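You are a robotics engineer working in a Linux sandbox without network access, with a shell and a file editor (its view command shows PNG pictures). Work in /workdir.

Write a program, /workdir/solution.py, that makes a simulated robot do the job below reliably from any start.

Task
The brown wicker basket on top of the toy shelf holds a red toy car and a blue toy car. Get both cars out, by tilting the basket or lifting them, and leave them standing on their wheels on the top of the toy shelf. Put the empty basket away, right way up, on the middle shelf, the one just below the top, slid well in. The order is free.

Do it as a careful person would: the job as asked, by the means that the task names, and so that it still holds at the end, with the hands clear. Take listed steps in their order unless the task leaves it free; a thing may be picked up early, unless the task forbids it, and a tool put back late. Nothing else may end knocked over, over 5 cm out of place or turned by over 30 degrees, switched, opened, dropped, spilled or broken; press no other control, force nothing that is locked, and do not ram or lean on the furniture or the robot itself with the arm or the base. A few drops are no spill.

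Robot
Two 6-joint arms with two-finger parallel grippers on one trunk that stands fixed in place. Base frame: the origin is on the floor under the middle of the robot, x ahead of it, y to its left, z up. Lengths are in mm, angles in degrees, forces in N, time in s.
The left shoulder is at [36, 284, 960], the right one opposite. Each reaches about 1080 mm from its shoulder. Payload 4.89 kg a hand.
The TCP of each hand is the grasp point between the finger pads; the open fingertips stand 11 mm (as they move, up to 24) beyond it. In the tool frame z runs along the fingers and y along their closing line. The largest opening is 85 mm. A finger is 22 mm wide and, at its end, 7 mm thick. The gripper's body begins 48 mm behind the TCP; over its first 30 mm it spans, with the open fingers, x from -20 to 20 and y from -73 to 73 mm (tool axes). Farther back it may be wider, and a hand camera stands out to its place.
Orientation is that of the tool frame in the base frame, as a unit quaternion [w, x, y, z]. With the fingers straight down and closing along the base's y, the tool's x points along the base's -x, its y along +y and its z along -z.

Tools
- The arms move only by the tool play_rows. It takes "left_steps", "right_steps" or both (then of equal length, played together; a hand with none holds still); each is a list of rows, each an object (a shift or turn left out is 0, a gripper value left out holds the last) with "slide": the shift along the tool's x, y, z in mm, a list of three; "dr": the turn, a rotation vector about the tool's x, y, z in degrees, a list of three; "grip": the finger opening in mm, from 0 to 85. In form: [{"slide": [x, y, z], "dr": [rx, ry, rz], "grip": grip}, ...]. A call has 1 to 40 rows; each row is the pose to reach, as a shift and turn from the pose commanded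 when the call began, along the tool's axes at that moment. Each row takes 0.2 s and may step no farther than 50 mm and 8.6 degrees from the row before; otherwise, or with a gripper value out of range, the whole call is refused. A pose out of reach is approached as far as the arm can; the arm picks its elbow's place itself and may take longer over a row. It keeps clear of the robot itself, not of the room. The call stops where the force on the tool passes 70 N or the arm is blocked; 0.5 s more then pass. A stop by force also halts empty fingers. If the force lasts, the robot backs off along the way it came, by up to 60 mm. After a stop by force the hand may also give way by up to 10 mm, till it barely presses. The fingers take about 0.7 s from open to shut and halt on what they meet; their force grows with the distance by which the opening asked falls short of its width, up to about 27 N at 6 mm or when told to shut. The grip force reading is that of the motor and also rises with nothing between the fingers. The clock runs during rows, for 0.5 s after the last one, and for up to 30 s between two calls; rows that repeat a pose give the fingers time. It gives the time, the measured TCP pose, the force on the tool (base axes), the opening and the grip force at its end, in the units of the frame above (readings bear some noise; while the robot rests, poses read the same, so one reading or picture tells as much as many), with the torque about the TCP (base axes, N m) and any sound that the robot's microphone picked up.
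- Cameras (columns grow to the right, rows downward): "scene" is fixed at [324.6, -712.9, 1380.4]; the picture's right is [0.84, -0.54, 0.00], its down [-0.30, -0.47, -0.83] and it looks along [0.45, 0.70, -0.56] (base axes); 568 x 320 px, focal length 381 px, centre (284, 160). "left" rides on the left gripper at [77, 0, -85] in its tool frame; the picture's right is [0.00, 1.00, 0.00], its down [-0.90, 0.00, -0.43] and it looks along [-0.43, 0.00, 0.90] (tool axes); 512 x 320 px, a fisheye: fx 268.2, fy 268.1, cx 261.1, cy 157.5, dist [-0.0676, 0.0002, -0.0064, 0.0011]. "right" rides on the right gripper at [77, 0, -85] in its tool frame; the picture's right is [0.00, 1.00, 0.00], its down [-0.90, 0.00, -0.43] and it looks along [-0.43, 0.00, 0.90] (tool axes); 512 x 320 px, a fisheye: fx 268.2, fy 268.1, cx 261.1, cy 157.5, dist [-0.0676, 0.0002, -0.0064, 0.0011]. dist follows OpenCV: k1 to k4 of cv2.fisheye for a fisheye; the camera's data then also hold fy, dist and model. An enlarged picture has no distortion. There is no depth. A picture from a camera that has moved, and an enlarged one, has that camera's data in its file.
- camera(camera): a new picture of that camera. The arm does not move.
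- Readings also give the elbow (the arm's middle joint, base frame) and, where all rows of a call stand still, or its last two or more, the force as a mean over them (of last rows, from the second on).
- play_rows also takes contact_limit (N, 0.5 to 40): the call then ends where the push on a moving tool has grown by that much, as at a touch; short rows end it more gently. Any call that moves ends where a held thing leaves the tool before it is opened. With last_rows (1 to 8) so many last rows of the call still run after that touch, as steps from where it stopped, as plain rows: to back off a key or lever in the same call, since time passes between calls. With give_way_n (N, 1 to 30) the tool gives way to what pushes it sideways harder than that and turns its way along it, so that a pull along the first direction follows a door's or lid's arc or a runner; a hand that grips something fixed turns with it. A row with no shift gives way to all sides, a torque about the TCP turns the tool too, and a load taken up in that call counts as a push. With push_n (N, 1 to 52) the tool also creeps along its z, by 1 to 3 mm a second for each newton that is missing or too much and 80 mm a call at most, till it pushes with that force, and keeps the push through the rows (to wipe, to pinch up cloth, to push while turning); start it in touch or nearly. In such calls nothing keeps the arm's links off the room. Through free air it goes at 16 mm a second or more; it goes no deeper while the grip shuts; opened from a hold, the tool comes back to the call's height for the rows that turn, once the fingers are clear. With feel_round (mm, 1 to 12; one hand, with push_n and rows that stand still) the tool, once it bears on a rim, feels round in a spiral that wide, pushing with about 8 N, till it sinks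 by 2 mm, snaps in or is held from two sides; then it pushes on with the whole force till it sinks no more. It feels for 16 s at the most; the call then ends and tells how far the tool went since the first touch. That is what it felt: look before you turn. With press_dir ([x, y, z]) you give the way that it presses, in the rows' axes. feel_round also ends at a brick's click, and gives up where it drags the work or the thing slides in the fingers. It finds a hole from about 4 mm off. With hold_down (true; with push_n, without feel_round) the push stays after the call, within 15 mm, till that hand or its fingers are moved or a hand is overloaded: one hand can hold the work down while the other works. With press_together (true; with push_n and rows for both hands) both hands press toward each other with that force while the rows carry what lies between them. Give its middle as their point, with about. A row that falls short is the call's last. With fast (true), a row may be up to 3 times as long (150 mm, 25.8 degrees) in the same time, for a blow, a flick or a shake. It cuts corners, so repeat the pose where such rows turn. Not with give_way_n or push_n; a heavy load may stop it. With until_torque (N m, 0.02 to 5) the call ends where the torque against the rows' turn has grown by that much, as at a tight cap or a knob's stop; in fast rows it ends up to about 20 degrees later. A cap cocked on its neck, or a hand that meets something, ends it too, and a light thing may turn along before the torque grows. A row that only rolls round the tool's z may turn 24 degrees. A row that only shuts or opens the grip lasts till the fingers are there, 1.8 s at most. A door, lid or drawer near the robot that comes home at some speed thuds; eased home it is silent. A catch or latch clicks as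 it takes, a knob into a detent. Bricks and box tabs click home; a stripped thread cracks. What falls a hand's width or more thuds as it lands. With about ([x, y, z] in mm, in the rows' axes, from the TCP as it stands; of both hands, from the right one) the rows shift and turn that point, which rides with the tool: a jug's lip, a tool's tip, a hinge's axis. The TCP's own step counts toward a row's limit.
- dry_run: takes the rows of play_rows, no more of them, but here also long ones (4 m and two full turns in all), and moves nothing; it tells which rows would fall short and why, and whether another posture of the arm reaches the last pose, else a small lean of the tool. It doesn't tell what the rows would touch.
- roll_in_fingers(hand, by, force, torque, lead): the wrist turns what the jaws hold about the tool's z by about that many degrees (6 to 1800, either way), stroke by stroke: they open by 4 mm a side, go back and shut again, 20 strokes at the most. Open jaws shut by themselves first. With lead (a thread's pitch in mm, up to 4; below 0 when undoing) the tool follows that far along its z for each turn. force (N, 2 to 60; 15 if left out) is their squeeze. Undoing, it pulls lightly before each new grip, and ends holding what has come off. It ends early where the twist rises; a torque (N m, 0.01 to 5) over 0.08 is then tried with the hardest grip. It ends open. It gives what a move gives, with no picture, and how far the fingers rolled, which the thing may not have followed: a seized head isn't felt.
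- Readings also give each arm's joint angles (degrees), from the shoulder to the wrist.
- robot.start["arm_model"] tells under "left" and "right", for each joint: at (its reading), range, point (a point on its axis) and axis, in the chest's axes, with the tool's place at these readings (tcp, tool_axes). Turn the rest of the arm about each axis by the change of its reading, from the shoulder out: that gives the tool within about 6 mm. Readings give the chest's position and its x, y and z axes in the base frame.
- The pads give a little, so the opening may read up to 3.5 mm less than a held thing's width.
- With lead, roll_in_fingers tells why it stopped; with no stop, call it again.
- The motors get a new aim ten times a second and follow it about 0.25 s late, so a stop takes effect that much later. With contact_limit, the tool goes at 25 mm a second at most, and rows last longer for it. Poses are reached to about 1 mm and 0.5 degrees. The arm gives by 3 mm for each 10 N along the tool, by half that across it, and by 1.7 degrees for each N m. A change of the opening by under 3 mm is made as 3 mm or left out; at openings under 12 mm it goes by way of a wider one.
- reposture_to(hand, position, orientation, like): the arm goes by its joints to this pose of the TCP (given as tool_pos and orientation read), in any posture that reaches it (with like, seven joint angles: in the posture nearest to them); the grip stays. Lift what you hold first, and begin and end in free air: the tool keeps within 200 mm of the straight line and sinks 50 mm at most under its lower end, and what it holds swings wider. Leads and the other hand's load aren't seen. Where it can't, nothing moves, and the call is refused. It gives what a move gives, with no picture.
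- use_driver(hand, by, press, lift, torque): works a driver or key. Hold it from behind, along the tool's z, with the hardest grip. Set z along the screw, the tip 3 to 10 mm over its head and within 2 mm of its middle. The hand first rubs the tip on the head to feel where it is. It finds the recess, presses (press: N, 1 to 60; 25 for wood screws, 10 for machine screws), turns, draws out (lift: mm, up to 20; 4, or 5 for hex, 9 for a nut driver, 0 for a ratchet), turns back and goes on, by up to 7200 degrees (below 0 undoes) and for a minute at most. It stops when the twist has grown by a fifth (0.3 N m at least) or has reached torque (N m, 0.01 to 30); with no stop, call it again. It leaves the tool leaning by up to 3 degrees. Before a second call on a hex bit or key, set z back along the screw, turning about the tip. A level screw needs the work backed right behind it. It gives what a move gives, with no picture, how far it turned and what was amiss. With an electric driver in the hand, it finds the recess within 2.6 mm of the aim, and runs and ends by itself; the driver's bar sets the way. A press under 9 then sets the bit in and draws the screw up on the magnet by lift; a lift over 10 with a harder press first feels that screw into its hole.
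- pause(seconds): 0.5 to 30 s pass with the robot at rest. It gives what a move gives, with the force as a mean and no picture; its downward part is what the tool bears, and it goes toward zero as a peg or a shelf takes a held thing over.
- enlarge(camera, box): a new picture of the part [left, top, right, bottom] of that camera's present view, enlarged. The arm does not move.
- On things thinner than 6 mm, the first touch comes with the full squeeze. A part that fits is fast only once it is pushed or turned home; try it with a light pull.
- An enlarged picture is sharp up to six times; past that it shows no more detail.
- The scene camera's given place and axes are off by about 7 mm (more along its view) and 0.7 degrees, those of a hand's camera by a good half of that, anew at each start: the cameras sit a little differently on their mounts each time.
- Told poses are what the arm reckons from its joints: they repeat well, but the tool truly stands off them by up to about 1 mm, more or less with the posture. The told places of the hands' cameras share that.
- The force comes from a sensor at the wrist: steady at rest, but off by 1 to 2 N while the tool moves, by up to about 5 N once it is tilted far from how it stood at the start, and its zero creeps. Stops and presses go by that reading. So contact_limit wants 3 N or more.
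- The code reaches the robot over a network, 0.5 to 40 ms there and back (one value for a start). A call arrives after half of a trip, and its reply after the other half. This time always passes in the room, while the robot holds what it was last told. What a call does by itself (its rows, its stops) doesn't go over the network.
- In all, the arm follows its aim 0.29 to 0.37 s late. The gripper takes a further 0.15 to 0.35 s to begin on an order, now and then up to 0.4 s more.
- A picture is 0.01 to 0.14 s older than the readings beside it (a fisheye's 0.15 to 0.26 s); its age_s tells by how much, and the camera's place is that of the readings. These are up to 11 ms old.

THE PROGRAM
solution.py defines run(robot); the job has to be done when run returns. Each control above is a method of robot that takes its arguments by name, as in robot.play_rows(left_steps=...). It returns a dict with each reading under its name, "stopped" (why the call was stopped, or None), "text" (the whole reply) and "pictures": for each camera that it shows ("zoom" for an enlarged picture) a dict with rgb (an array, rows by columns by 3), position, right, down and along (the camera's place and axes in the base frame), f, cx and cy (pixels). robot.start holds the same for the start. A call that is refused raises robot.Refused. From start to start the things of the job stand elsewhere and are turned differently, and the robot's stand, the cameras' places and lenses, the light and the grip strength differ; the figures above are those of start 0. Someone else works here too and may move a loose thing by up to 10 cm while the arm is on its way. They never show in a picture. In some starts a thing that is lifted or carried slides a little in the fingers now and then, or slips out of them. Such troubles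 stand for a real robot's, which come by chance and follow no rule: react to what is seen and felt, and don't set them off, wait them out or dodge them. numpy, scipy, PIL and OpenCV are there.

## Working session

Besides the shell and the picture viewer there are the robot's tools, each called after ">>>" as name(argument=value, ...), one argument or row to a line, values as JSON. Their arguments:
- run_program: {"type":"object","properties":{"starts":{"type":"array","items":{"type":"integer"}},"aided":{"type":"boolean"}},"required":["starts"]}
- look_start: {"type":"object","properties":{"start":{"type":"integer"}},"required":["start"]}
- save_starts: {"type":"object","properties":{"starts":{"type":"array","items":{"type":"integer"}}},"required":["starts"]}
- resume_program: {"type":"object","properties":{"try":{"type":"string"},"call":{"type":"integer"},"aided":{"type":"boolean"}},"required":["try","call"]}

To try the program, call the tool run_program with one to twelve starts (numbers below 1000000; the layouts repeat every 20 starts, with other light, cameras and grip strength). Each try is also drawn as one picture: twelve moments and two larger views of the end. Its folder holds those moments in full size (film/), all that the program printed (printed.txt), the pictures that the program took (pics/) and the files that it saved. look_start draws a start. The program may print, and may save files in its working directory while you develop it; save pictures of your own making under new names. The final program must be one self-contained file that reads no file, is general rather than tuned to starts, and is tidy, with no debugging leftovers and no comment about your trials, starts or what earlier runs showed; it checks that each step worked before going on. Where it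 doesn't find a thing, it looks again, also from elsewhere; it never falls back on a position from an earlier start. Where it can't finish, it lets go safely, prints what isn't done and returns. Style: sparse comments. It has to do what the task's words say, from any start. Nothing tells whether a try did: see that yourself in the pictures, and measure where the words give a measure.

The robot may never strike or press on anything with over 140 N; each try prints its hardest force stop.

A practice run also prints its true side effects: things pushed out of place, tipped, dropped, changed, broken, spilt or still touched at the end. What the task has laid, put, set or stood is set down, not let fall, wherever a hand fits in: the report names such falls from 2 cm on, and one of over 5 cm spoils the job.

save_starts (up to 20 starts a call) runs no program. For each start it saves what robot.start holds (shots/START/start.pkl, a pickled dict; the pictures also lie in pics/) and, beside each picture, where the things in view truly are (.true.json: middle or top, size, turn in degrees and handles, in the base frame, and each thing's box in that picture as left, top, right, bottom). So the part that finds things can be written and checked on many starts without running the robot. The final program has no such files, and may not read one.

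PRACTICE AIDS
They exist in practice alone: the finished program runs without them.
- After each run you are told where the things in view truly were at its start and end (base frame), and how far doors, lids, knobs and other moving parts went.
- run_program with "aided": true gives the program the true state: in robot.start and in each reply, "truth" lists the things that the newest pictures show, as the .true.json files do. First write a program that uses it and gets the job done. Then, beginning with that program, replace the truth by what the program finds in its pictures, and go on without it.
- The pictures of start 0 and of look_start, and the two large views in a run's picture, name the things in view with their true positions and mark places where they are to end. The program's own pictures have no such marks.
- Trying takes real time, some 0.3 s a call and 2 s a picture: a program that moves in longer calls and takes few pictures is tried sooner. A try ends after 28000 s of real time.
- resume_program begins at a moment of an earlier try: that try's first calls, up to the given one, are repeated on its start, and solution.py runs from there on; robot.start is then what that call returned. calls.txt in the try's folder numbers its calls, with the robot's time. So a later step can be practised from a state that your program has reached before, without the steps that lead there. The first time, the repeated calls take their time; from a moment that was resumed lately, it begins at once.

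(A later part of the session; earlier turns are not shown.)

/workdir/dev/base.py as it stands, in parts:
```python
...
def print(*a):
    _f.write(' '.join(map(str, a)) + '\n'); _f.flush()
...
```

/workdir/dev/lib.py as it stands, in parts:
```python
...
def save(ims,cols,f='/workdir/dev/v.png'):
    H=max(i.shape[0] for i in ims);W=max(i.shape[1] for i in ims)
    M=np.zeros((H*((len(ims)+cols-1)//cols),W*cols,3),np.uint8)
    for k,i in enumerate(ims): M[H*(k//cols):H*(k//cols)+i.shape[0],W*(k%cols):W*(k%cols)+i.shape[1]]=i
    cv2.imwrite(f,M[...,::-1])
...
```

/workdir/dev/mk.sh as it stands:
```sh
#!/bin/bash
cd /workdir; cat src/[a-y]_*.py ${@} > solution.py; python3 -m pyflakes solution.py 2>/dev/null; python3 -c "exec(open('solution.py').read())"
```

View /workdir/dev/v.png

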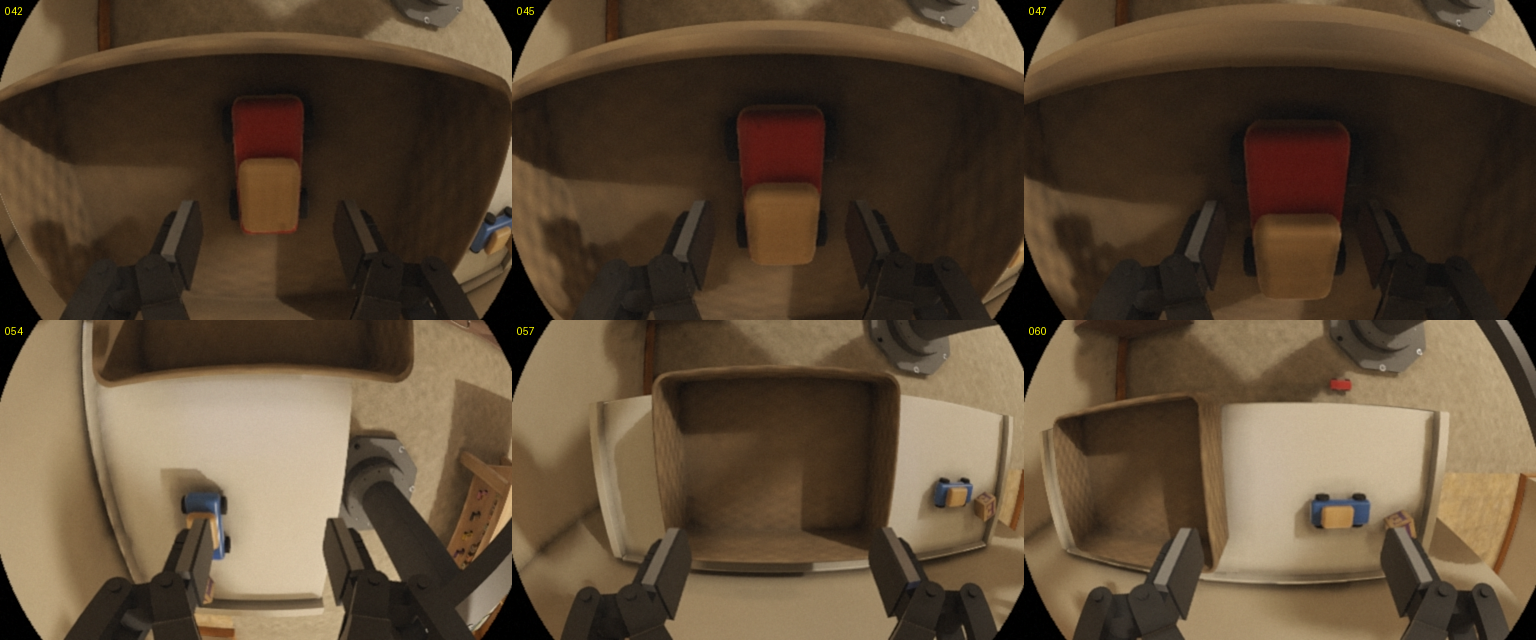

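```bash
cd /workdir; cp solution.py dev/final_5777.py; rm -rf dev/src_bak3; cp -r src dev/src_bak3; python3 - <<'E'
from PIL import Image, ImageDraw
import glob
runs=sorted(glob.glob('runs/028_*')+glob.glob('runs/030_*')+glob.glob('runs/031_*'))
print(len(runs))
W,H=384,240
im=Image.new('RGB',(W*5,H*5))
for i,r in enumerate(runs):
    f=Image.open(r+'/film.png').convert('RGB').crop((0,600,640,1000)).resize((W,H),Image.LANCZOS)
    g=Image.open(sorted(glob.glob(r+'/film/11_*'))[0]).convert('RGB')
    w,h=g.size
    g=g.crop((int(w*.15),int(h*.25),int(w*.9),h)).resize((W,H),Image.LANCZOS)
    ImageDraw.Draw(g).text((5,5),r[5:],fill=(255,255,0))
    im.paste(g,((i%5)*W,(i//5)*H))
print(w,h)
im.save('dev/v.png')
E
dev/mk.sh dev/z_dev.py; ls dev/*.txt
```

```text
25
640 400ls: cannot access 'dev/*.txt': No such file or directory
```

View /workdir/dev/v.png

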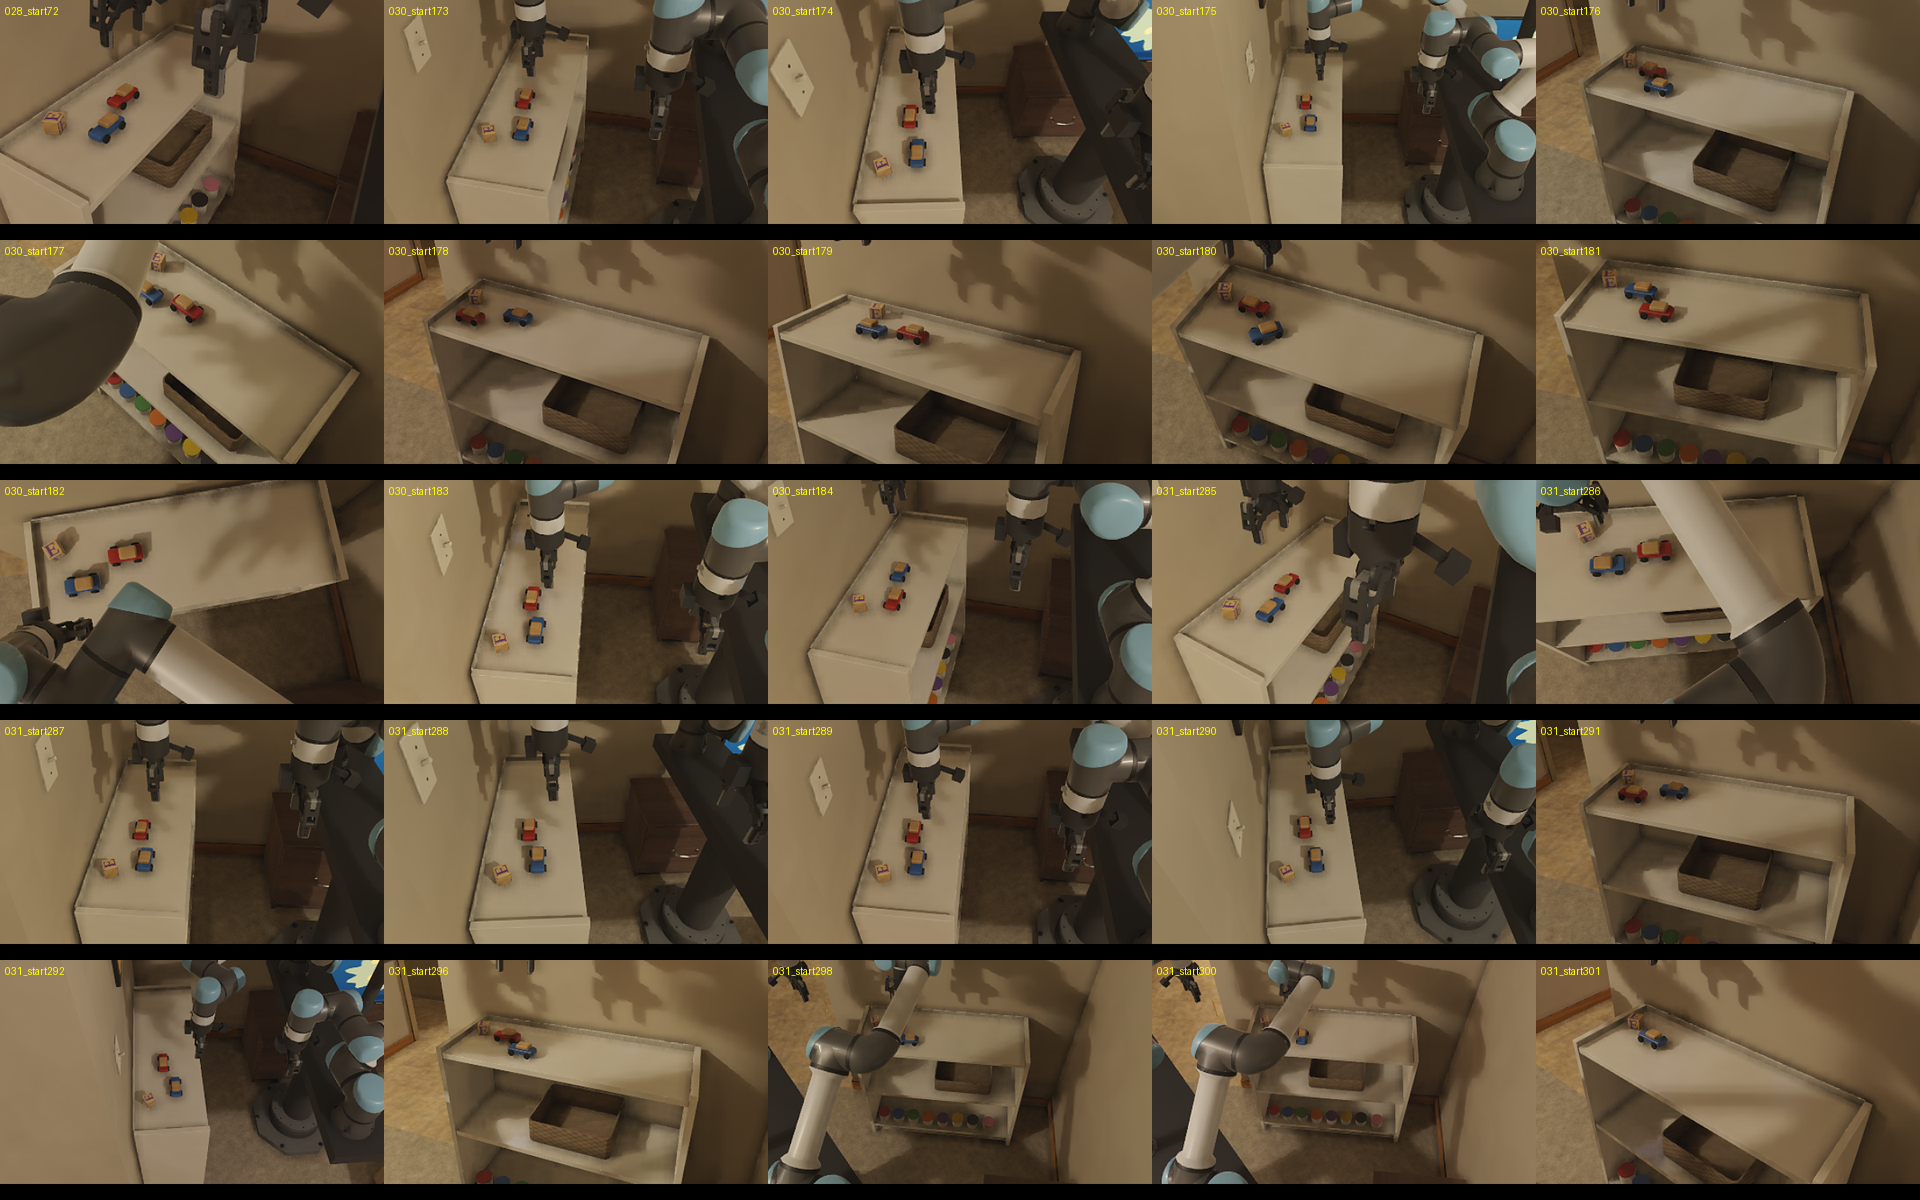

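>>> run_program(
  starts=[301],
  aided=true,
)

```text
start 301: the program ran to its end; ended at 167 s after 92 calls; force stops 0; side effects: none; picture: runs/032_start301/film.png
truly, at the start (base frame, mm): toy car middle [752.0, -68.0, 766.0], turned -45.0 degrees; toy shelf top shelf top [760.0, -18.0, 740.0], turned -45.0 degrees; toy car middle [837.0, -153.0, 766.0], turned -45.0 degrees; apple basket middle [795.0, -110.0, 785.0], turned 45.0 degrees; toy shelf second shelf top [760.0, -18.0, 420.0], turned -45.0 degrees; family room light switch middle [627.0, 316.0, 1173.0], turned to 25.0 degrees (shut -25.0, open 25.0); letter block middle [559.0, 245.0, 760.0], turned -22.0 degrees
truly, at the end (base frame, mm): toy car middle [610.0, 47.0, 760.0], turned -135.0 degrees; toy shelf top shelf top [760.0, -18.0, 740.0], turned -45.0 degrees; toy car middle [613.0, 149.0, 760.0], turned -135.0 degrees; apple basket middle [852.0, -80.0, 465.0], turned 45.0 degrees; toy shelf second shelf top [760.0, -18.0, 420.0], turned -45.0 degrees; letter block middle [559.0, 245.0, 760.0], turned -22.0 degrees
truly, parts that move: family room light switch turns from -25 (shut) to 25 (open) degrees: 25 at the start, 25 to 25 on the way, 25 at the end
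Done: both cars stand on the top, the basket is on the middle shelf.
```

```bash
cd /workdir; sed -n 20,110p runs/032_start301/log.txt | cut -c1-190
```

```text
 12 cam right # car [-41 -30 766] 180 t0; car [ -41 -150  766] 180 t0; basket [-40 -90 785] -0 t0
      find_car blue [ -39 -150  766] 180 roll 0 (0.4s)
 13 play r t29 [ -40 -151  772] F [ 1 -1  1] o 64.0 0 
 14 cam right # car [-41 -30 766] 180 t0; car [ -41 -150  766] 180 t0; basket [-40 -90 785] -0 t0
      find_car blue [ -39 -150  766] 180 roll 0 (0.5s)
 15 play r t31 [ -40 -151  772] F [ 1 -1  1] o 38.0 34 
 16 play r t36 [ -8 -43 886] F [ 0  0 -1] o 32.0 20 
 17 play r t40 [ 15 225 799] F [0 0 0] o 32.0 21 
 18 play r t42 [ 15 225 793] F [0 0 1] o 32.0 20 stopped in row 2 (right hand): the force on the tool changed by as much as 
      put True [ 15 225 760] 90 roll 0 (24.8s)
 19 play r t43 [ 15 225 793] F [0 0 1] o 54.1 0 
 20 play r t45 [ 15 225 889] F [ 0 -1  0] o 54.1 0 
 21 cam right # car [-41 -30 766] 180 t0; car [ 15 222 760] 90 t0; basket [-40 -90 785] -0 t0
      find_car blue [ 15 223 760] 90 roll 0 (0.3s)
 22 play r t49 [ -56  -90 1024] F [0 0 1] o 85.1 0 
 23 cam right # car [-41 -30 766] 180 t0; car [ 15 222 760] 90 t0; basket [-40 -90 785] -0 t0
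      best_fit basket [-36 -92   0] 0 roll 0 0.74 (0.3s)
      find_car red [-40 -31 766] -179 roll 0 (0.3s)
      find_car blue [ 16 223 760] 89 roll 0 (0.2s)
      plan red right cost 1.5 o 64 firm True [-40 -31 772] [1. 0. 0.] (0.5s)
 24 play r t52 [-39 -29 890] F [ 1 -1  0] o 64.0 0 
 25 play r t56 [-40 -30 822] F [0 0 1] o 64.0 0 
 26 cam right # car [-41 -30 766] 180 t0; car [ 15 222 760] 90 t0; basket [-40 -90 785] -0 t0
      find_car red [-39 -31 766] 180 roll 0 (0.4s)
 27 play r t58 [-39 -30 794] F [1 0 1] o 64.0 0 
 28 cam right # car [-41 -30 766] 180 t0; car [ 15 222 760] 90 t0; basket [-40 -90 785] -0 t0
      find_car red [-38 -30 766] 180 roll 0 (0.4s)
 29 play r t60 [-39 -30 772] F [0 0 1] o 64.0 0 
 30 cam right # car [-41 -30 766] 180 t0; car [ 15 222 760] 90 t0; basket [-40 -90 785] -0 t0
      find_car red [-38 -30 766] 180 roll 0 (0.4s)
 31 play r t63 [-38 -31 772] F [0 0 1] o 38.0 34 
 32 play r t67 [-38 -30 886] F [0 0 0] o 38.0 34 
 33 play r t69 [-60 150 797] F [ 0 -1  0] o 38.0 34 
 34 play r t72 [-60 150 766] F [1 0 1] o 38.0 34 stopped in row 5 (right hand): the force on the tool changed by as much as 
      put True [-60 150 760] 90 roll 0 (20.0s)
 35 play r t73 [-60 150 766] F [1 0 1] o 53.5 0 
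 36 play r t75 [-60 150 890] F [ 0 -1  0] o 53.5 0 
 37 cam right # car [-59 152 760] 90 t0; car [ 15 222 760] 90 t0; basket [-40 -90 785] -0 t0
      find_car red [-59 153 760] 92 roll 0 (0.3s)
 38 play r t78 [ -55  -91 1025] F [0 1 0] o 85.1 0 
 39 cam right # car [-59 152 760] 90 t0; car [ 15 222 760] 90 t0; basket [-40 -90 785] -0 t0
      best_fit basket [-36 -92   0] 0 roll 0 0.71 (0.2s)
      find_car red [-56 154 760] 88 roll 0 (0.2s)
      find_car blue [ 16 223 760] 88 roll 0 (0.2s)
 40 play r t80 [ -55  -91 1025] F [0 1 0] o 85.1 0 
 41 cam right # car [-59 152 760] 90 t0; car [ 15 222 760] 90 t0; basket [-40 -90 785] -0 t0
      best_fit basket [-36 -91   0] 0 roll 0 0.74 (0.3s)
      plan -110 {'left': (([-60. , 142. ,  76.2]), ([ -0.,   0., -45.])), 'right': (([-117.,  -30.,   56.]), ([ 90.,   0., -15.]))} (0.3s)
 42 play r t85 [-153 -141  869] F [1 0 1] o 39.9 0 
 43 play l t88 [-168   50  887] F [0 1 1] o 40.3 0 
 44 cam left # car [-59 152 760] 90 t0; car [ 15 222 760] 90 t0; basket [-40 -90 785] -0 t0
 45 cam right # car [-59 152 760] 90 t0; car [ 15 222 760] 90 t0; basket [-40 -90 785] -0 t0
      best_fit basket [-39 -94   0] -0 roll 0 0.80 (0.3s)
 46 play l t92 [-133   47  852] F [0 1 1] o 40.3 0 
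 46 play r t92 [-155 -133  833] F [1 0 1] o 39.9 0 
 47 cam left # car [-59 152 760] 90 t0; car [ 15 222 760] 90 t0; basket [-40 -90 785] -0 t0
 48 cam right # car [-59 152 760] 90 t0; car [ 15 222 760] 90 t0; basket [-40 -90 785] -0 t0
      best_fit basket [-39 -93   0] -0 roll 0 0.75 (0.3s)
 49 play l t95 [-97  49 816] F [1 1 2] o 40.3 0 
 49 play r t95 [-156 -123  797] F [1 0 1] o 39.9 0 
 50 play l t96 [-97  50 816] F [-1  3  2] o 5.9 34 
 50 play r t96 [-156 -123  797] F [ 2 -3  1] o 5.9 34 
 51 play l t98 [-97  49 844] F [ 1  1 -2] o 5.9 34 
 51 play r t98 [-156 -122  827] F [1 0 1] o 6.3 0 
 52 play l t100 [-97  49 820] F [ 1  1 -1] o 5.9 34 stopped in row 4 (right hand): the force on the tool changed by as much as 
 52 play r t100 [-155 -122  803] F [0 0 1] o 5.9 35 stopped in row 4 (right hand): the force on the tool changed by as much as 
 53 play l t101 [-97  49 820] F [1 1 1] o 39.9 0 
 53 play r t101 [-155 -122  803] F [1 0 1] o 39.9 0 
 54 play l t103 [-169   48  892] F [1 1 1] o 39.9 0 
 54 play r t103 [-156 -141  875] F [0 0 0] o 39.9 0 
 55 play r t106 [ -59  -92 1024] F [0 0 0] o 85.1 0 
 56 cam right # car [-59 152 760] 90 t0; car [ 15 222 760] 90 t0; basket [-38 -93 785] -0 t0
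      best_fit basket [-38 -93   0] 0 roll 0 0.72 (0.2s)
      plan -110 {'left': (([-60. , 142. ,  76.2]), ([ -0.,   0., -45.])), 'right': (([-117.,  -30.,   56.]), ([ 90.,   0., -15.]))} (0.3s)
 57 play r t110 [-155 -142  868] F [ 1 -1  1] o 39.6 0 
 58 play l t111 [-170   50  888] F [0 1 2] o 39.9 0 
 59 cam left # car [-59 152 760] 90 t0; car [ 15 222 760] 90 t0; basket [-38 -93 785] -0 t0
 60 cam right # car [-59 152 760] 90 t0; car [ 15 222 760] 90 t0; basket [-38 -93 785] -0 t0
      best_fit basket [-37 -92   0] 0 roll 0 0.74 (0.2s)
 61 play l t114 [-134   50  853] F [0 1 2] o 39.9 0 
 61 play r t114 [-154 -132  832] F [1 0 1] o 39.6 0 
 62 cam left # car [-59 152 760] 90 t0; car [ 15 222 760] 90 t0; basket [-38 -93 785] -0 t0
 63 cam right # car [-59 152 760] 90 t0; car [ 15 222 760] 90 t0; basket [-38 -93 785] -0 t0
      best_fit basket [ -37 -100    0] 1 roll 0 0.68 (0.3s)
 64 play l t117 [-99  42 817] F [0 1 2] o 39.9 0 
 64 play r t117 [-154 -131  796] F [1 0 1] o 39.6 0 
 65 play l t119 [-98  45 816] F [-3  8  1] o 5.9 34 
 65 play r t119 [-155 -134  796] F [ 4 -8  0] o 5.9 34 
 66 play l t120 [-97  45 845] F [-3  8  1] o 5.9 34 
 66 play r t120 [-155 -134  825] F [ 5 -8 -2] o 5.9 34 
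 67 play l t123 [-261   45  846] F [-4 10  1] o 5.9 34 
```

```bash
cd /workdir; cat src/a_head.py; cat src/d_cars.py
```

```text
"""Lift two toy cars out of a basket, stand them on the shelf's top, put the basket on the middle shelf.

Lengths are in mm, angles in degrees. A flat pose is (x, y, yaw). The shelf's own frame has x toward
the wall, y to the left and z up from the floor; the basket's has x along its short side.
"""
import collections
import functools
import itertools

import cv2
import numpy as np
from scipy.optimize import least_squares
from scipy.spatial.transform import Rotation

HANDS = ('left', 'right')
COLOURS = ('red', 'blue')
UP = np.array([0., 0., 1.])
DOWN = np.diag([-1., 1., -1.])
LENS = np.array([77., 0., -85.])

# Shapes are lists of boxes, each given by two corners.
TOP, MIDDLE = 740., 420.
DEEP, WIDE = 140., 380.
HOVER = TOP + 150
SHELF = [((-DEEP, -WIDE, TOP - 20), (DEEP, WIDE, TOP)), ((-DEEP, -WIDE, MIDDLE - 20), (DEEP, WIDE, MIDDLE)),
         ((-145, WIDE, 0), (148, 400, 760)), ((-145, -400, 0), (148, -WIDE, 760)),
         ((DEEP, -WIDE, 0), (148, WIDE, 760))]
WALLS = [((148, -900, 0), (600, 560, 2500)), ((-1500, -900, 0), (600, -650, 2500))]
STAND = [((-110, -560, 730), (180, 560, 797)), ((-80, -80, 0), (80, 80, 760))]

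BX, BY, BZ, WICKER = 120., 145., 90., 6.
BASKET = [((-BX, -BY, 0), (-BX + WICKER, BY, BZ)), ((BX - WICKER, -BY, 0), (BX, BY, BZ)),
          ((-BX, -BY, 0), (BX, -BY + WICKER, BZ)), ((-BX, BY - WICKER, 0), (BX, BY, BZ)),
          ((-BX, -BY, 0), (BX, BY, WICKER))]


class Trouble(Exception):
    """The job cannot go on."""


def other_hand(hand):
    return HANDS[hand == 'left']


def turn(axis, angle):
    c, s = np.cos(np.radians(angle)), np.sin(np.radians(angle))
    i, j = {'x': (1, 2), 'y': (2, 0), 'z': (0, 1)}[axis]
    m = np.eye(3)
    m[i, i], m[j, j], m[i, j], m[j, i] = c, c, -s, s
    return m


def wrap(angle, period=360.):
    return (angle + period / 2) % period - period / 2


def angle_between(a, b):
    return np.degrees(Rotation.from_matrix(a.T @ b).magnitude())


class Frame:
    def __init__(self, origin, axes):
        self.origin, self.axes = np.array(origin, float), axes

    @staticmethod
    def flat(pose, z=0.):
        return Frame([pose[0], pose[1], z], turn('z', pose[2]))

    @property
    def yaw(self):
        return np.degrees(np.arctan2(self.axes[1, 0], self.axes[0, 0]))

    @property
    def roll(self):
        return np.degrees(np.arctan2(self.axes[2, 1], self.axes[2, 2]))

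    def out(self, points):
        return np.asarray(points, float) @ self.axes.T + self.origin

    def into(self, points):
        return (np.asarray(points, float) - self.origin) @ self.axes

    def covers(self, points, half_x, half_y):
        """Which points lie over a rectangle round the origin."""
        return (abs(self.into(points)[..., :2]) < [half_x, half_y]).all(-1)

    def __matmul__(self, other):
        return Frame(self.out(other.origin), self.axes @ other.axes)

    def inverse(self):
        return Frame(-self.origin @ self.axes, self.axes.T)

    def moved(self, shift):
        return Frame(self.origin + shift, self.axes)

    def back(self, distance):
        return self.moved(-distance * self.axes[:, 2])

    def raised(self, z):
        return self.moved(UP * max(z - self.origin[2], 0))


def changed(a, b, distance, angle):
    return np.linalg.norm(a.origin - b.origin) > distance or angle_between(a.axes, b.axes) > angle


def box_distance(points, boxes):
    """The distance from each point to the nearest box, below zero inside it."""
    axes, nearest = np.ascontiguousarray(np.moveaxis(points, -1, 0)), np.inf
    for lo, hi in boxes:
        x, y, z = (abs(p - (a + b) / 2) - (b - a) / 2 for p, a, b in zip(axes, lo, hi))
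        outside = np.sqrt(sum(np.maximum(d, 0) ** 2 for d in (x, y, z)))
        nearest = np.minimum(nearest, outside + np.minimum(np.maximum(np.maximum(x, y), z), 0))
    return nearest


def distance_to(points, obstacles):
    return np.min([box_distance(frame.into(points), boxes) for frame, boxes in obstacles], 0)


def corners(lo, hi):
    return np.array(list(itertools.product(*zip(lo, hi))), float)


def hidden(eye, points, boxes):
    """Which points lie behind a box, seen from the eye."""
    lo, hi = np.array(boxes, float).transpose(1, 0, 2)
    ray = (points - eye)[:, None] + 1e-9
    a, b = (lo + .4 - eye) / ray, (hi - .4 - eye) / ray
    near, far = np.minimum(a, b).max(-1), np.maximum(a, b).min(-1)
    return ((near < far) & (near < 1) & (far > 0)).any(-1)


def grown(mask, by):
    return cv2.dilate(mask.astype(np.uint8), np.ones((2 * by + 1,) * 2, np.uint8)) > 0


def shrunk(mask, by):
    return cv2.erode(mask.astype(np.uint8), np.ones((2 * by + 1,) * 2, np.uint8)) > 0


def finger_tip(opening):
    """How far the fingertips stand beyond the TCP."""
    return np.interp(opening, [0, 20, 40, 60, 85], [24.5, 24, 22, 18.5, 11])


def finger_boxes(opening):
    half, tip = opening / 2, finger_tip(opening)
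    parts = [((-11, half, tip - 38), (11, half + 8, tip)), ((-11, half, tip - 38), (11, half + 14, tip - 6)),
             ((-15, half + 1, tip - 56), (15, half + 32, tip - 37)),
             ((-19, max(half - 8, 7), -95), (19, 62 + opening / 7, tip - 55))]
    mirrored = [((a[0], -b[1], a[2]), (b[0], -a[1], b[2])) for a, b in parts]
    return parts + mirrored + [((-20, -42, -100), (20, 42, -48))]


def rounded(lo, hi, r):
    middle, half = (np.array(hi) + lo) / 2, (np.array(hi) - lo) / 2
    return middle + np.concatenate([corners(-h, h) for h in (*(half - r * (1 - np.eye(3))), half - .42 * r)])


def wheel(x, side):
    return [(x + 12 * np.cos(a), side * y, -8 + 12 * np.sin(a)) for a in np.arange(16) * np.pi / 8 for y in (19, 25)]


# A car's frame has its origin in the middle of its extent, x toward the bonnet and z up.
CAR_PARTS = np.array([rounded((-45, -19, -14), (45, 19, 6), 5), rounded((-32, -16, 3), (14, 16, 20), 5)]
                     + [wheel(x, side) for side in (-1, 1) for x in (-28, 28)])
CAR = [((-45, -25, -20), (45, 25, 6)), ((-32, -16, 6), (14, 16, 20))]
# The ways it can come to rest, each with a bias: on its wheels, sides, roof and ends.
RESTS = ([(turn('x', roll), bias) for roll, bias in ((0, .03), (115, 0), (-115, 0), (180, 0), (90, -.03), (-90, -.03))]
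         + [(turn('y', pitch), -.03) for pitch in (90, -90)])
Grasp = collections.namedtuple('Grasp', 'cost tool held width opening firm')


def resting(pose, tilt, level):
    axes = turn('z', pose[2]) @ tilt
    return Frame([pose[0], pose[1], level - (CAR_PARTS @ axes[2]).min()], axes)


def paint(view, colour):
    """For each pixel, by how much it has this colour. Below zero it has not."""
    a, b, light = view.shades()
    grey = np.interp(light, [-1.7, -1.2, -.5, 0], [-.28, -.12, -.12, -.26])
    return {'red': np.minimum(a - .4 * b - .38, 4 * b + .7), 'blue': np.minimum(grey - a - b, .2 - 4 * a),
            'violet': np.minimum.reduce([a - b - .42, a - .1, -.22 - b])}[colour]


def draw_car(view, camera, car, corner, shape):
    """Where the car's painted body, wooden cab and wheels show in a part of the picture, a channel for each."""
    eye = car.into(camera.origin)
    outlines = np.round((view.project(car.out(CAR_PARTS), camera) - corner) * 16).astype(np.int32)
    order = [0, 1 if eye[2] > 6 else -1] + [2 if eye[1] < -19 else -2] * 2 + [2 if eye[1] > 19 else -2] * 2
    image = np.zeros(shape, np.uint8)
    for k in np.argsort(order):
        cv2.fillConvexPoly(image, cv2.convexHull(outlines[k]), np.eye(3)[min(k, 2)].tolist(), cv2.LINE_8, 4)
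    return image


def find_car(view, colour, shelf, basket, expected=None):
    """The frame of the car of this colour, on the shelf's top or in the basket, or None."""
    camera, places = view.camera(), view.on_level(view.pixels, TOP + 25)
    allowed = shelf.covers(places, DEEP + 30, WIDE + 20)
    if basket is not None:
        allowed |= basket.covers(places, BX, BY)
    tint = paint(view, colour)
    coloured = (tint > 0) & allowed & (view.valid > 0)
    area = (np.linalg.norm(places - camera.origin, axis=-1) / view.focal[0]) ** 2
    n, labels = cv2.connectedComponents(grown(coloured, 4).astype(np.uint8))
    sizes = np.bincount(labels[coloured], area[coloured], n)
    if sizes.max() < 200:
        return None
    blob = (labels == sizes.argmax()) & coloured
    blob = coloured & (np.linalg.norm(places - places[blob].mean(0), axis=-1) < 90)
    middle = np.average(places[blob], 0, area[blob])
    around = view.pixels[(np.linalg.norm(places - middle, axis=-1) < 85) & (view.inside > 0)]
    corner = around.min(0)
    part = np.s_[corner[1]:around[:, 1].max() + 1, corner[0]:around[:, 0].max() + 1]
    plain = ~coloured[part] & (view.valid[part] > 0)
    halfway = (np.percentile(tint[blob], 70) + np.percentile(tint[part][plain], 80)) / 2
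    painted = np.clip((tint[part] - halfway) / .12, -1, 1)
    painted[shrunk(coloured[part], 2)] = 1
    level = TOP
    _, warmth, light = view.shades()
    warmth, light = cv2.GaussianBlur(warmth, (0, 0), 1.)[part], light[part]
    shadow = np.minimum(.12 - .17 * light, .22)
    wood = np.minimum((warmth - np.maximum(np.median(warmth[plain]) + .09, shadow)) / .06, -painted)
    dark = min(np.median(light[plain]) - .3, -.9)
    rubber = np.minimum.reduce([(dark - light) / .2, (.12 - warmth) / .08, -painted])
    sure = np.dstack([painted, np.clip(wood, -1, 1), np.clip(rubber, -.3, 1)]) * view.valid[part][..., None]
    if basket is not None:
        level += WICKER * basket.covers(middle, BX, BY)
        behind = hidden(basket.into(camera.origin), basket.into(places[part].reshape(-1, 3)), BASKET[:4])
        sure[behind.reshape(painted.shape) & (painted < 0)] = 0
    sure = (sure * area[part][..., None] / 3500).astype(np.float32)

    def drawn(pose, rest):
        return draw_car(view, camera, resting(pose, rest[0], level), corner, sure.shape)

    def agreement(pose, rest):
        return float(drawn(pose, rest).ravel() @ sure.ravel()) + rest[1]

    def climb(pose, rest, steps):
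        score = agreement(pose, rest)
        for step in steps:
            for _ in range(8):
                tried = [pose + step * move for move in np.r_[np.eye(3), -np.eye(3)] * [1, 1, 2]]
                better, other = max(((agreement(p, rest), p) for p in tried), key=lambda t: t[0])
                if better <= score:
                    break
                score, pose = better, other
        return score, pose, rest

    def centred(yaw, rest):
        weight = drawn((*middle[:2], yaw), rest)[..., 0] * view.valid[part] * area[part] + 1e-9
        return np.r_[2 * middle[:2] - np.tensordot(weight / weight.sum(), places[part])[:2], yaw]

    fits = []
    if expected is not None and np.linalg.norm(expected.origin - middle) < 70:
        rest = max(RESTS, key=lambda rest: rest[0][2] @ expected.axes[2])
        fits.append(climb(np.r_[expected.origin[:2], (expected @ Frame((0, 0, 0), rest[0].T)).yaw], rest, (2.5,)))
    for rest in RESTS:
        guesses = [centred(yaw, rest) for yaw in range(0, 360, 15)]
        scores = np.array([agreement(pose, rest) for pose in guesses])
        peaks = np.flatnonzero(scores >= np.maximum(np.roll(scores, 1), np.roll(scores, -1)))
        fits += [climb(guesses[k], rest, (5,)) for k in sorted(peaks, key=lambda k: -scores[k])[:3]]
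    fits = [climb(pose, rest, (2.5, 1, .5)) for _, pose, rest in sorted(fits, key=lambda f: -f[0])[:5]]
    score, pose, rest = max(fits, key=lambda f: f[0])
    return resting(pose, rest[0], level) if score > .14 else None


def find_clutter(view, shelf):
    """Boxes, in the shelf's frame, round the letter block on the shelf's top."""
    places = view.on_level(view.pixels, TOP + 30)
    steep = view.rays(view.pixels)[..., 2] < -.7
    seen = (paint(view, 'violet') > 0) & (view.valid > 0) & shelf.covers(places, DEEP + 10, WIDE + 10) & steep
    seen &= ~grown(np.maximum(paint(view, 'red'), paint(view, 'blue')) > .12, 2)
    if seen.sum() < 12:
        return []
    x, y, _ = np.median(shelf.into(places[seen]), 0)
    return [((x - 32, y - 32, TOP), (x + 32, y + 32, TOP + 42))]


def car_holds(up, level):
    """Where fingers can pinch a car: middle, closing axis, width, depth, the tips' least height. The first is firm.

    A car that lies on its roof on the shelf's top is taken shallowly, so that it can be set down tilted.
    """
    if abs(up[0]) > .9:
        return []
    if abs(up[1]) > abs(up[2]):
        return [((-3, 0, 3), 2, 34, 10, 4), ((-26, 0, 0), 2, 40, 10, 4), ((28, 0, -7), 2, 26, 10, 4)]
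    depth = 13 if up[2] > 0 else 7 if level == TOP else 20
    holds = [((0, 0, -8), 1, 38, depth, 4), ((-28, 0, -8), 1, 50, 6, 4), ((28, 0, -8), 1, 50, 6, 4)]
    return holds + [((-9, 0, 13), 0, 46, 5, 28)] if up[2] > 0 else holds


def car_grasps(car, level):
    """Ways to take a car. `held` is the tool in the car's frame once the squeeze has set the car square."""
    up = car.axes[2]
    k = 1 if abs(up[1]) > abs(up[2]) else 2
    down = -np.sign(up[k]) * np.eye(3)[k]
    for (n, (middle, axis, width, depth, height)), way, pitch, lean, spare in itertools.product(
            enumerate(car_holds(up, level)), (1, -1), (0, 12, -12, 24, -24, 36, -36), (0, 9, -9, 18, -18), (26, 16)):
        closing = way * np.eye(3)[axis]
        axes = np.array([np.cross(closing, down), closing, down]).T @ turn('y', pitch)
        tool = car @ Frame(middle, axes @ turn('x', lean))
        reach = depth - finger_tip(width)
        lowest = min(tool.out(hand_points(opening) + reach * UP)[:, 2].min() for opening in (width, width + spare))
        short = max(level + height - lowest, 0) / -tool.axes[2, 2]
        along = Frame((reach - short) * UP, np.eye(3))
        cost = .15 * abs(pitch) + (.3 if up[2] > .9 else .5) * abs(lean) + .3 * (26 - spare) + .3 * short + 3 * (n > 0)
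        firm = n == 0 and abs(pitch) < 30 and (abs(lean) < 10 or up[2] > -.9)
        if short < depth + 4:
            yield Grasp(cost, tool @ along, Frame(middle, axes) @ along, width, width + spare, firm)
```

```bash
cd /workdir; ls runs/*/log.txt | wc -l; grep -h "held thing" runs/*/log.txt | grep -v injected | cut -c1-170 | head -50; echo; grep -l "held thing" runs/*/log.txt | wc -l; cat dev/puts.py; cat dev/ev.py
```

```text
132
shut r 27.6 [ 838 -150  772] e [  0.  -2. -12.] 0.8 F [-0.4 -0.4  1.4] T [-0.02 -0.16  0.01] o 35.2 9.4 stopped in row 1 (right hand): the held thing left the tool; the c
lift r 28.5 [ 838 -151  812] e [  1.   1. -64.] 0.3 F [-0.3  0.9 -0.6] T [-0.12 -0.05 -0.03] o 35.2 6.5 stopped in row 3 (right hand): the held thing left the tool; the c
lift r 9.3 [ 720 -174  845] e [  0.  -0. -31.] 0.1 F [ 0.3  0.6 -1. ] T [-0.09  0.03 -0.04] o 0.0 20.4 stopped in row 5 (right hand): the held thing left the tool; the co
lift r 28.8 [ 720 -274  876] e [-0.  0.  0.] 0.3 F [ 1.  -0.6 -1.2] T [ 0.08  0.11 -0.01] o 24.0 2.0 stopped in row 6 (right hand): the held thing left the tool; the comm
carry r 12.4 [695  39 876] e [-0. -0. -0.] 0.4 F [ 0.4  0.9 -0.4] T [-0.13  0.09 -0.03] o 16.8 1.4 stopped in row 9 (right hand): the held thing left the tool; the comma
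 16 play r t33 [-11 225 886] F [0 0 0] o 17.5 2 stopped in row 22 (right hand): the held thing left the tool; the commanded
 49 play r t80 [-43 -30 855] F [0 0 0] o 17.8 2 stopped in row 5 (right hand): the held thing left the tool; the commanded 
 34 play r t62 [-11   0 886] F [0 0 0] o 26.4 2 stopped in row 13 (right hand): the held thing left the tool; the commanded
 50 play r t86 [-10   0 806] F [0 0 0] o 16.5 1 stopped in row 6 (right hand): the held thing left the tool; the commanded 
 16 play r t28 [  -9 -107  853] F [0 0 0] o 0.0 28 stopped in row 5 (right hand): the held thing left the tool; the commanded 
 30 play r t48 [  -8 -226  863] F [0 0 0] o 0.0 16 stopped in row 5 (right hand): the held thing left the tool; the commanded 
 38 play r t61 [-10  60 803] F [0 0 1] o 0.0 35 stopped in row 2 (right hand): the held thing left the tool; the commanded 
 34 play r t59 [-11   0 887] F [ 0 -1  0] o 3.6 2 stopped in row 13 (right hand): the held thing left the tool; the commanded
 16 play r t28 [  -6 -227  868] F [0 0 0] o 22.5 2 stopped in row 6 (right hand): the held thing left the tool; the commanded 
 16 play r t29 [  -7 -238  862] F [0 0 0] o 0.0 33 stopped in row 5 (right hand): the held thing left the tool; the commanded 
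 37 play r t66 [-11 150 887] F [0 0 0] o 26.7 0 stopped in row 21 (right hand): the held thing left the tool; the commanded
 31 play r t58 [-37   7 886] F [0 0 0] o 28.3 0 stopped in row 19 (right hand): the held thing left the tool; the commanded
 31 play r t61 [  -1 -144  887] F [0 0 0] o 29.7 0 stopped in row 18 (right hand): the held thing left the tool; the commanded
 16 play r t31 [ -2 -81 887] F [ 0 -1  0] o 30.0 0 stopped in row 18 (right hand): the held thing left the tool; the commanded
 16 play r t31 [ -2 -77 887] F [0 0 0] o 29.7 0 stopped in row 18 (right hand): the held thing left the tool; the commanded
 67 play l t119 [  9 230 814] F [1 0 1] o 24.0 0 stopped in row 5 (left hand): the held thing left the tool; the commanded p
200 play r t330 [-94 187 814] F [0 0 1] o 29.1 0 stopped in row 4 (right hand): the held thing left the tool; the commanded 
 59 play r t101 [  1  25 811] F [0 0 0] o 30.0 0 stopped in row 26 (right hand): the held thing left the tool; the commanded
 77 play r t129 [-12 196 804] F [ 0 -1  1] o 30.4 0 stopped in row 16 (right hand): the held thing left the tool; the commanded
147 play l t254 [ 75 162 803] F [-1  0  0] o 30.4 0 stopped in row 5 (left hand): the held thing left the tool; the commanded p
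176 play l t303 [ 75 167 812] F [0 0 2] o 30.4 0 stopped in row 5 (left hand): the held thing left the tool; the commanded p
 32 play r t64 [ -2 -65 887] F [0 0 0] o 30.4 0 stopped in row 17 (right hand): the held thing left the tool; the commanded
 53 play r t94 [ -20 -114  819] F [0 0 0] o 29.6 0 stopped in row 5 (right hand): the held thing left the tool; the commanded 
 67 play r t112 [ -27 -113  820] F [0 0 0] o 29.9 0 stopped in row 5 (right hand): the held thing left the tool; the commanded 
 33 play r t56 [-60 201 817] F [-1  0  0] o 29.6 0 stopped in row 4 (right hand): the held thing left the tool; the commanded 
 68 play l t111 [  9 230 814] F [0 2 1] o 23.2 0 stopped in row 6 (left hand): the held thing left the tool; the commanded p
 72 play r t123 [  -9 -161  818] F [0 0 2] o 25.3 0 stopped in row 10 (right hand): the held thing left the tool; the commanded
 93 play r t168 [  6 -12 889] F [0 1 0] o 29.1 0 stopped in row 4 (right hand): the held thing left the tool; the commanded 
109 play r t193 [ 25  23 816] F [0 1 0] o 26.4 0 stopped in row 7 (right hand): the held thing left the tool; the commanded 
 33 play r t58 [ 50  48 817] F [0 0 0] o 30.0 0 stopped in row 4 (right hand): the held thing left the tool; the commanded 
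 16 play r t33 [   6 -168  879] F [ 0  1 -1] o 29.4 0 stopped in row 21 (right hand): the held thing left the tool; the commanded
 47 play r t80 [  -5 -140  902] F [-2 -1  0] o 30.4 0 stopped in row 6 (right hand): the held thing left the tool; the commanded 
 92 play r t153 [-21 128 817] F [-1  1 -1] o 25.3 0 stopped in row 21 (right hand): the held thing left the tool; the commanded
 31 play r t55 [ -69 -161  901] F [0 1 0] o 30.0 0 stopped in row 4 (right hand): the held thing left the tool; the commanded 
 16 play r t32 [-17 -69 841] F [0 0 0] o 28.3 0 stopped in row 19 (right hand): the held thing left the tool; the commanded
 53 play r t94 [ -51 -119  824] F [ 0 -1  0] o 26.2 0 stopped in row 10 (right hand): the held thing left the tool; the commanded
 50 play r t96 [ 15 151 803] F [0 0 1] o 29.9 0 stopped in row 10 (right hand): the held thing left the tool; the commanded
 17 play r t38 [-15 240 799] F [0 0 0] o 30.7 1 stopped in row 14 (right hand): the held thing left the tool; the commanded
 32 play r t64 [  -4 -147  888] F [-1  0  0] o 27.1 0 stopped in row 16 (right hand): the held thing left the tool; the commanded
 39 play r t74 [ -7 143 864] F [0 0 0] o 30.0 0 stopped in row 8 (right hand): the held thing left the tool; the commanded 
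 77 play r t141 [ -5 -14 888] F [0 0 0] o 29.3 0 stopped in row 23 (right hand): the held thing left the tool; the commanded
 16 play r t34 [-44 -29 886] F [0 0 0] o 29.1 0 stopped in row 16 (right hand): the held thing left the tool; the commanded
 32 play r t61 [-15 190 808] F [0 0 0] o 30.4 0 stopped in row 14 (right hand): the held thing left the tool; the commanded
 74 play l t137 [  36 -124  834] F [ 0  0 -1] o 25.9 0 stopped in row 17 (left hand): the held thing left the tool; the commanded 
232 play r t430 [ 15  38 814] F [-1  0  0] o 26.2 0 stopped in row 5 (right hand): the held thing left the tool; the commanded 

55
import glob,re,sys
for r in sorted(sum((glob.glob(f'runs/{a}_*/log.txt') for a in sys.argv[1:]),[])):
    L=open(r).read().split('\n'); out=[]
    for i,l in enumerate(L):
        if l.strip().startswith('put '):
            roll=abs(int(re.search(r'roll (-?\d+)',l)[1])); p=L[i-1]
            m=re.search(r' o ([\d.]+) (\d+)',p)
            if not m: out.append('?'); continue
            kind={0:'U',42:'S',137:'R'}.get(roll,'?')
            out.append(kind+('i' if 'injected' in p else '-' if int(m[2])<10 else '+'))
    print(r[5:-8].replace('start',''),*out,end=' || ')
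# events of one run
import sys,re
L=open(f'runs/{sys.argv[1]}/log.txt').read().split('\n'); a,b=(int(x) for x in (sys.argv[2:4] or (0,9999))); n=0; truth=''; last=''; seen=[]; prev=''
for l in L:
    w=l.split()
    if not w: continue
    if w[0].isdigit(): n=int(w[0])
    if ' cam ' in l: truth=re.sub(' +',' ',re.sub(r'(; )?basket[^;]*','',l.split('#')[1])).replace('car ','').replace('[ ','['); continue
    if not a<=n<=b: continue
    if w[0] in('plan','slide','drag','put','INJECT'):
        t=truth if truth!=last else ''; last=truth
        extra=re.sub(' +',' ',prev.split(' F ')[-1])[:42] if w[0]=='put' else ''
        print(n,re.sub(r' +',' ',re.sub(r'\([\d.]+s\)|firm True|cost ','',l)),extra,'#'+t if t else '')
    prev=l
```

```bash
cd /workdir; cat > dev/drops.py <<'E'
import glob,re,sys,numpy as np
rows=[]
for r in sorted(glob.glob('runs/0[123]*/log.txt')):
    if int(r[5:8])<int(sys.argv[1]): continue
    L=open(r).read().split('\n'); last=None; frm=None
    for i,l in enumerate(L):
        if ' cam ' in l and '#' in l:
            c=[(np.array(m[0].split(),int),int(m[1]),int(m[2])) for m in re.findall(r'car \[([-\d ]+)\] (-?\d+) t(\d+)',l)]
            if c: last=c
        if 'held thing' in l and last:
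            p=np.array(re.search(r'\[([-\d ]+)\]',l)[1].split(),int)
            o=float(re.search(r' o ([\d.]+)',l)[1])
            nxt=None
            for l2 in L[i+1:i+25]:
                if ' cam ' in l2 and '#' in l2:
                    c=[(np.array(m[0].split(),int),int(m[1]),int(m[2])) for m in re.findall(r'car \[([-\d ]+)\] (-?\d+) t(\d+)',l2)]
                    new=[q for q in c if min(np.linalg.norm(q[0]-o_[0]) for o_ in last)>3]
                    if new: nxt=min(new,key=lambda q:np.linalg.norm(q[0]-p)); break
            if p[2]>835:
                print(r[5:-8].replace('start',''),'inj' if 'injected' in l else 'nat',p,'->',None if nxt is None else (nxt[0],nxt[1],nxt[2]), '' if nxt is None else nxt[0][:2]-p[:2])
E
python3 dev/drops.py 10 | sed 's/array//g; s/  */ /g' | head -90
```

```text
014_1 nat [-11 225 886] -> (([-84, 162, 760]), 170, 0) [-73 -63]
014_1 nat [-43 -30 855] -> (([-46, -26, 766]), -149, 0) [-3 4]
014_24 nat [-11 0 886] -> (([-35, 27, 760]), 168, 0) [-24 27]
014_25 nat [ -9 -107 853] -> (([ -17, -107, 766]), 152, 0) [-8 0]
014_25 nat [ -8 -226 863] -> (([ -10, -224, 766]), 161, 0) [-2 2]
014_4 nat [-11 0 887] -> (([-542, -235, 23]), -11, 115) [-531 -235]
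014_5 nat [ -6 -227 868] -> (([ -11, -239, 766]), 115, 0) [ -5 -12]
014_7 nat [ -7 -238 862] -> (([ -12, -221, 766]), 172, 0) [-5 17]
014_7 nat [-11 150 887] -> (([ -9, 139, 760]), -160, 0) [ 2 -11]
016_1 nat [-37 7 886] -> (([-119, -23, 766]), 105, 180) [-82 -30]
016_24 nat [ -1 -144 887] -> (([ -19, -180, 769]), 146, 115) [-18 -36]
016_5 nat [ -2 -81 887] -> (([ 18, -125, 769]), -151, 115) [ 20 -44]
016_7 nat [ -2 -77 887] -> (([ 24, -127, 766]), -152, 0) [ 26 -50]
019_0 inj [ 49 109 889] -> (([-138, -20, 769]), -79, 115) [-187 -129]
019_1 inj [ 15 145 857] -> (([107, 108, 762]), 15, 174) [ 92 -37]
019_10 inj [ -53 -224 887] -> (([ -56, -217, 766]), 128, 0) [-3 7]
019_11 inj [ 3 123 858] -> (([-10, 148, 760]), 78, 180) [-13 25]
019_12 inj [ -3 64 856] -> (([ -4, 177, 760]), 124, 0) [ -1 113]
019_12 inj [ -60 -149 887] -> (([ -39, -137, 766]), 168, 0) [21 12]
019_13 inj [ 11 -24 886] -> (([ -67, -239, 766]), -132, 180) [ -78 -215]
019_13 inj [ 61 -8 911] -> (([ 90, -34, 760]), 178, 0) [ 29 -26]
019_14 inj [ 15 22 886] -> (([ 7, -79, 800]), 90, 0) [ -8 -101]
019_14 inj [ 8 -169 842] -> (([ 25, -105, 800]), 88, 0) [17 64]
019_16 inj [-60 153 843] -> (([-59, 127, 760]), 75, 0) [ 1 -26]
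019_2 inj [ -2 70 888] -> (([-22, -13, 766]), 93, 0) [-20 -83]
019_3 inj [ 4 107 886] -> (([ 63, -47, 769]), -77, 115) [ 59 -154]
019_9 inj [ 3 78 886] -> (([100, 210, 760]), -104, 0) [ 97 132]
022_43 nat [ -2 -65 887] -> (([-35, -69, 769]), 74, 115) [-33 -4]
023_0 inj [ -5 123 857] -> (([-60, 201, 760]), 114, 180) [-55 78]
023_14 inj [ 8 29 886] -> (([ -1, -59, 766]), 81, 0) [ -9 -88]
023_14 inj [ 8 67 886] -> (([-12, -62, 766]), 91, 0) [ -20 -129]
023_3 inj [ 4 106 886] -> (([ 96, 149, 763]), -124, 115) [92 43]
023_3 inj [ 10 114 841] -> (([ 14, 86, 760]), -99, 0) [ 4 -28]
023_53 inj [ 7 2 886] -> (([-51, -91, 771]), 140, 90) [-58 -93]
023_54 inj [ 12 49 886] -> (([ -68, -163, 769]), -127, 115) [ -80 -212]
023_55 nat [ 6 -12 889] -> (([ 19, 24, 763]), -59, 115) [13 36]
023_57 inj [ 5 48 841] -> (([ 11, -20, 763]), 48, 115) [ 6 -68]
023_58 inj [ 14 128 886] -> (([-49, 147, 763]), 129, 115) [-63 19]
023_58 inj [-54 124 890] -> (([-25, 154, 763]), 95, 115) [29 30]
023_59 inj [ -2 18 857] -> (([ 39, 43, 760]), -12, 180) [41 25]
023_59 inj [ 8 -48 886] -> (([ -2, -213, 771]), -164, 90) [ -10 -165]
024_57 nat [ 6 -168 879] -> (([ -5, -134, 766]), 170, 0) [-11 34]
024_57 inj [ 15 -28 886] -> (([-66, -30, 763]), -15, 115) [-81 -2]
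024_57 nat [ -5 -140 902] -> (([ -32, -163, 766]), -144, 0) [-27 -23]
024_57 inj [ 6 19 864] -> (([ 81, 58, 763]), -160, 115) [75 39]
025_0 inj [ -6 99 886] -> (([ -19, -142, 786]), 72, 37) [ -13 -241]
025_0 nat [ -69 -161 901] -> (([ -73, -170, 766]), 132, 0) [-4 -9]
025_0 inj [-54 123 856] -> (([-34, 152, 760]), -51, 180) [20 29]
025_1 nat [-17 -69 841] -> (([ -54, -127, 769]), 151, 115) [-37 -58]
025_1 inj [-49 126 861] -> (([-616, -22, 20]), -17, 180) [-567 -148]
025_14 inj [ 11 41 886] -> (([ 17, -23, 791]), 56, 90) [ 6 -64]
025_14 inj [ 15 35 885] -> (([ 23, -25, 791]), 42, 90) [ 8 -60]
025_2 inj [ -2 70 888] -> (([ -7, -49, 769]), -106, 115) [ -5 -119]
025_2 inj [ 6 144 875] -> (([ 95, 128, 765]), 134, 90) [ 89 -16]
025_59 inj [ 3 18 857] -> (([ 43, 126, 763]), 91, 115) [ 40 108]
025_59 inj [ 36 128 870] -> (([ 56, 94, 760]), 170, 180) [ 20 -34]
027_70 nat [ -4 -147 888] -> (([ -5, -159, 766]), -53, 0) [ -1 -12]
029_0 inj [ -7 99 886] -> (([ -96, -100, 766]), 9, 0) [ -89 -199]
029_0 nat [ -7 143 864] -> (([ 71, 169, 760]), 158, 0) [78 26]
029_0 nat [ -5 -14 888] -> (([ -3, -9, 766]), 88, 0) [2 5]
029_0 inj [-38 116 896] -> (([ 10, -116, 769]), 114, 115) [ 48 -232]
029_11 nat [-44 -29 886] -> (([-41, -21, 766]), 93, 0) [3 8]
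029_11 inj [ 3 126 856] -> (([-82, 276, 760]), 157, 0) [-85 150]
029_18 inj [ 2 123 887] -> (([-12, 54, 844]), 89, 0) [-14 -69]
029_18 inj [ 8 145 845] -> (([ 15, 131, 766]), 60, 151) [ 7 -14]
029_4 inj [ 11 -52 886] -> (([ 85, -147, 766]), 91, 180) [ 74 -95]
029_7 inj [ 7 33 886] -> (([ 59, -106, 771]), -98, 90) [ 52 -139]
029_8 inj [ 7 36 886] -> (([ 46, -114, 769]), -88, 115) [ 39 -150]
029_8 inj [ 53 -160 888] -> (([ 45, -166, 766]), -50, 180) [-8 -6]
```

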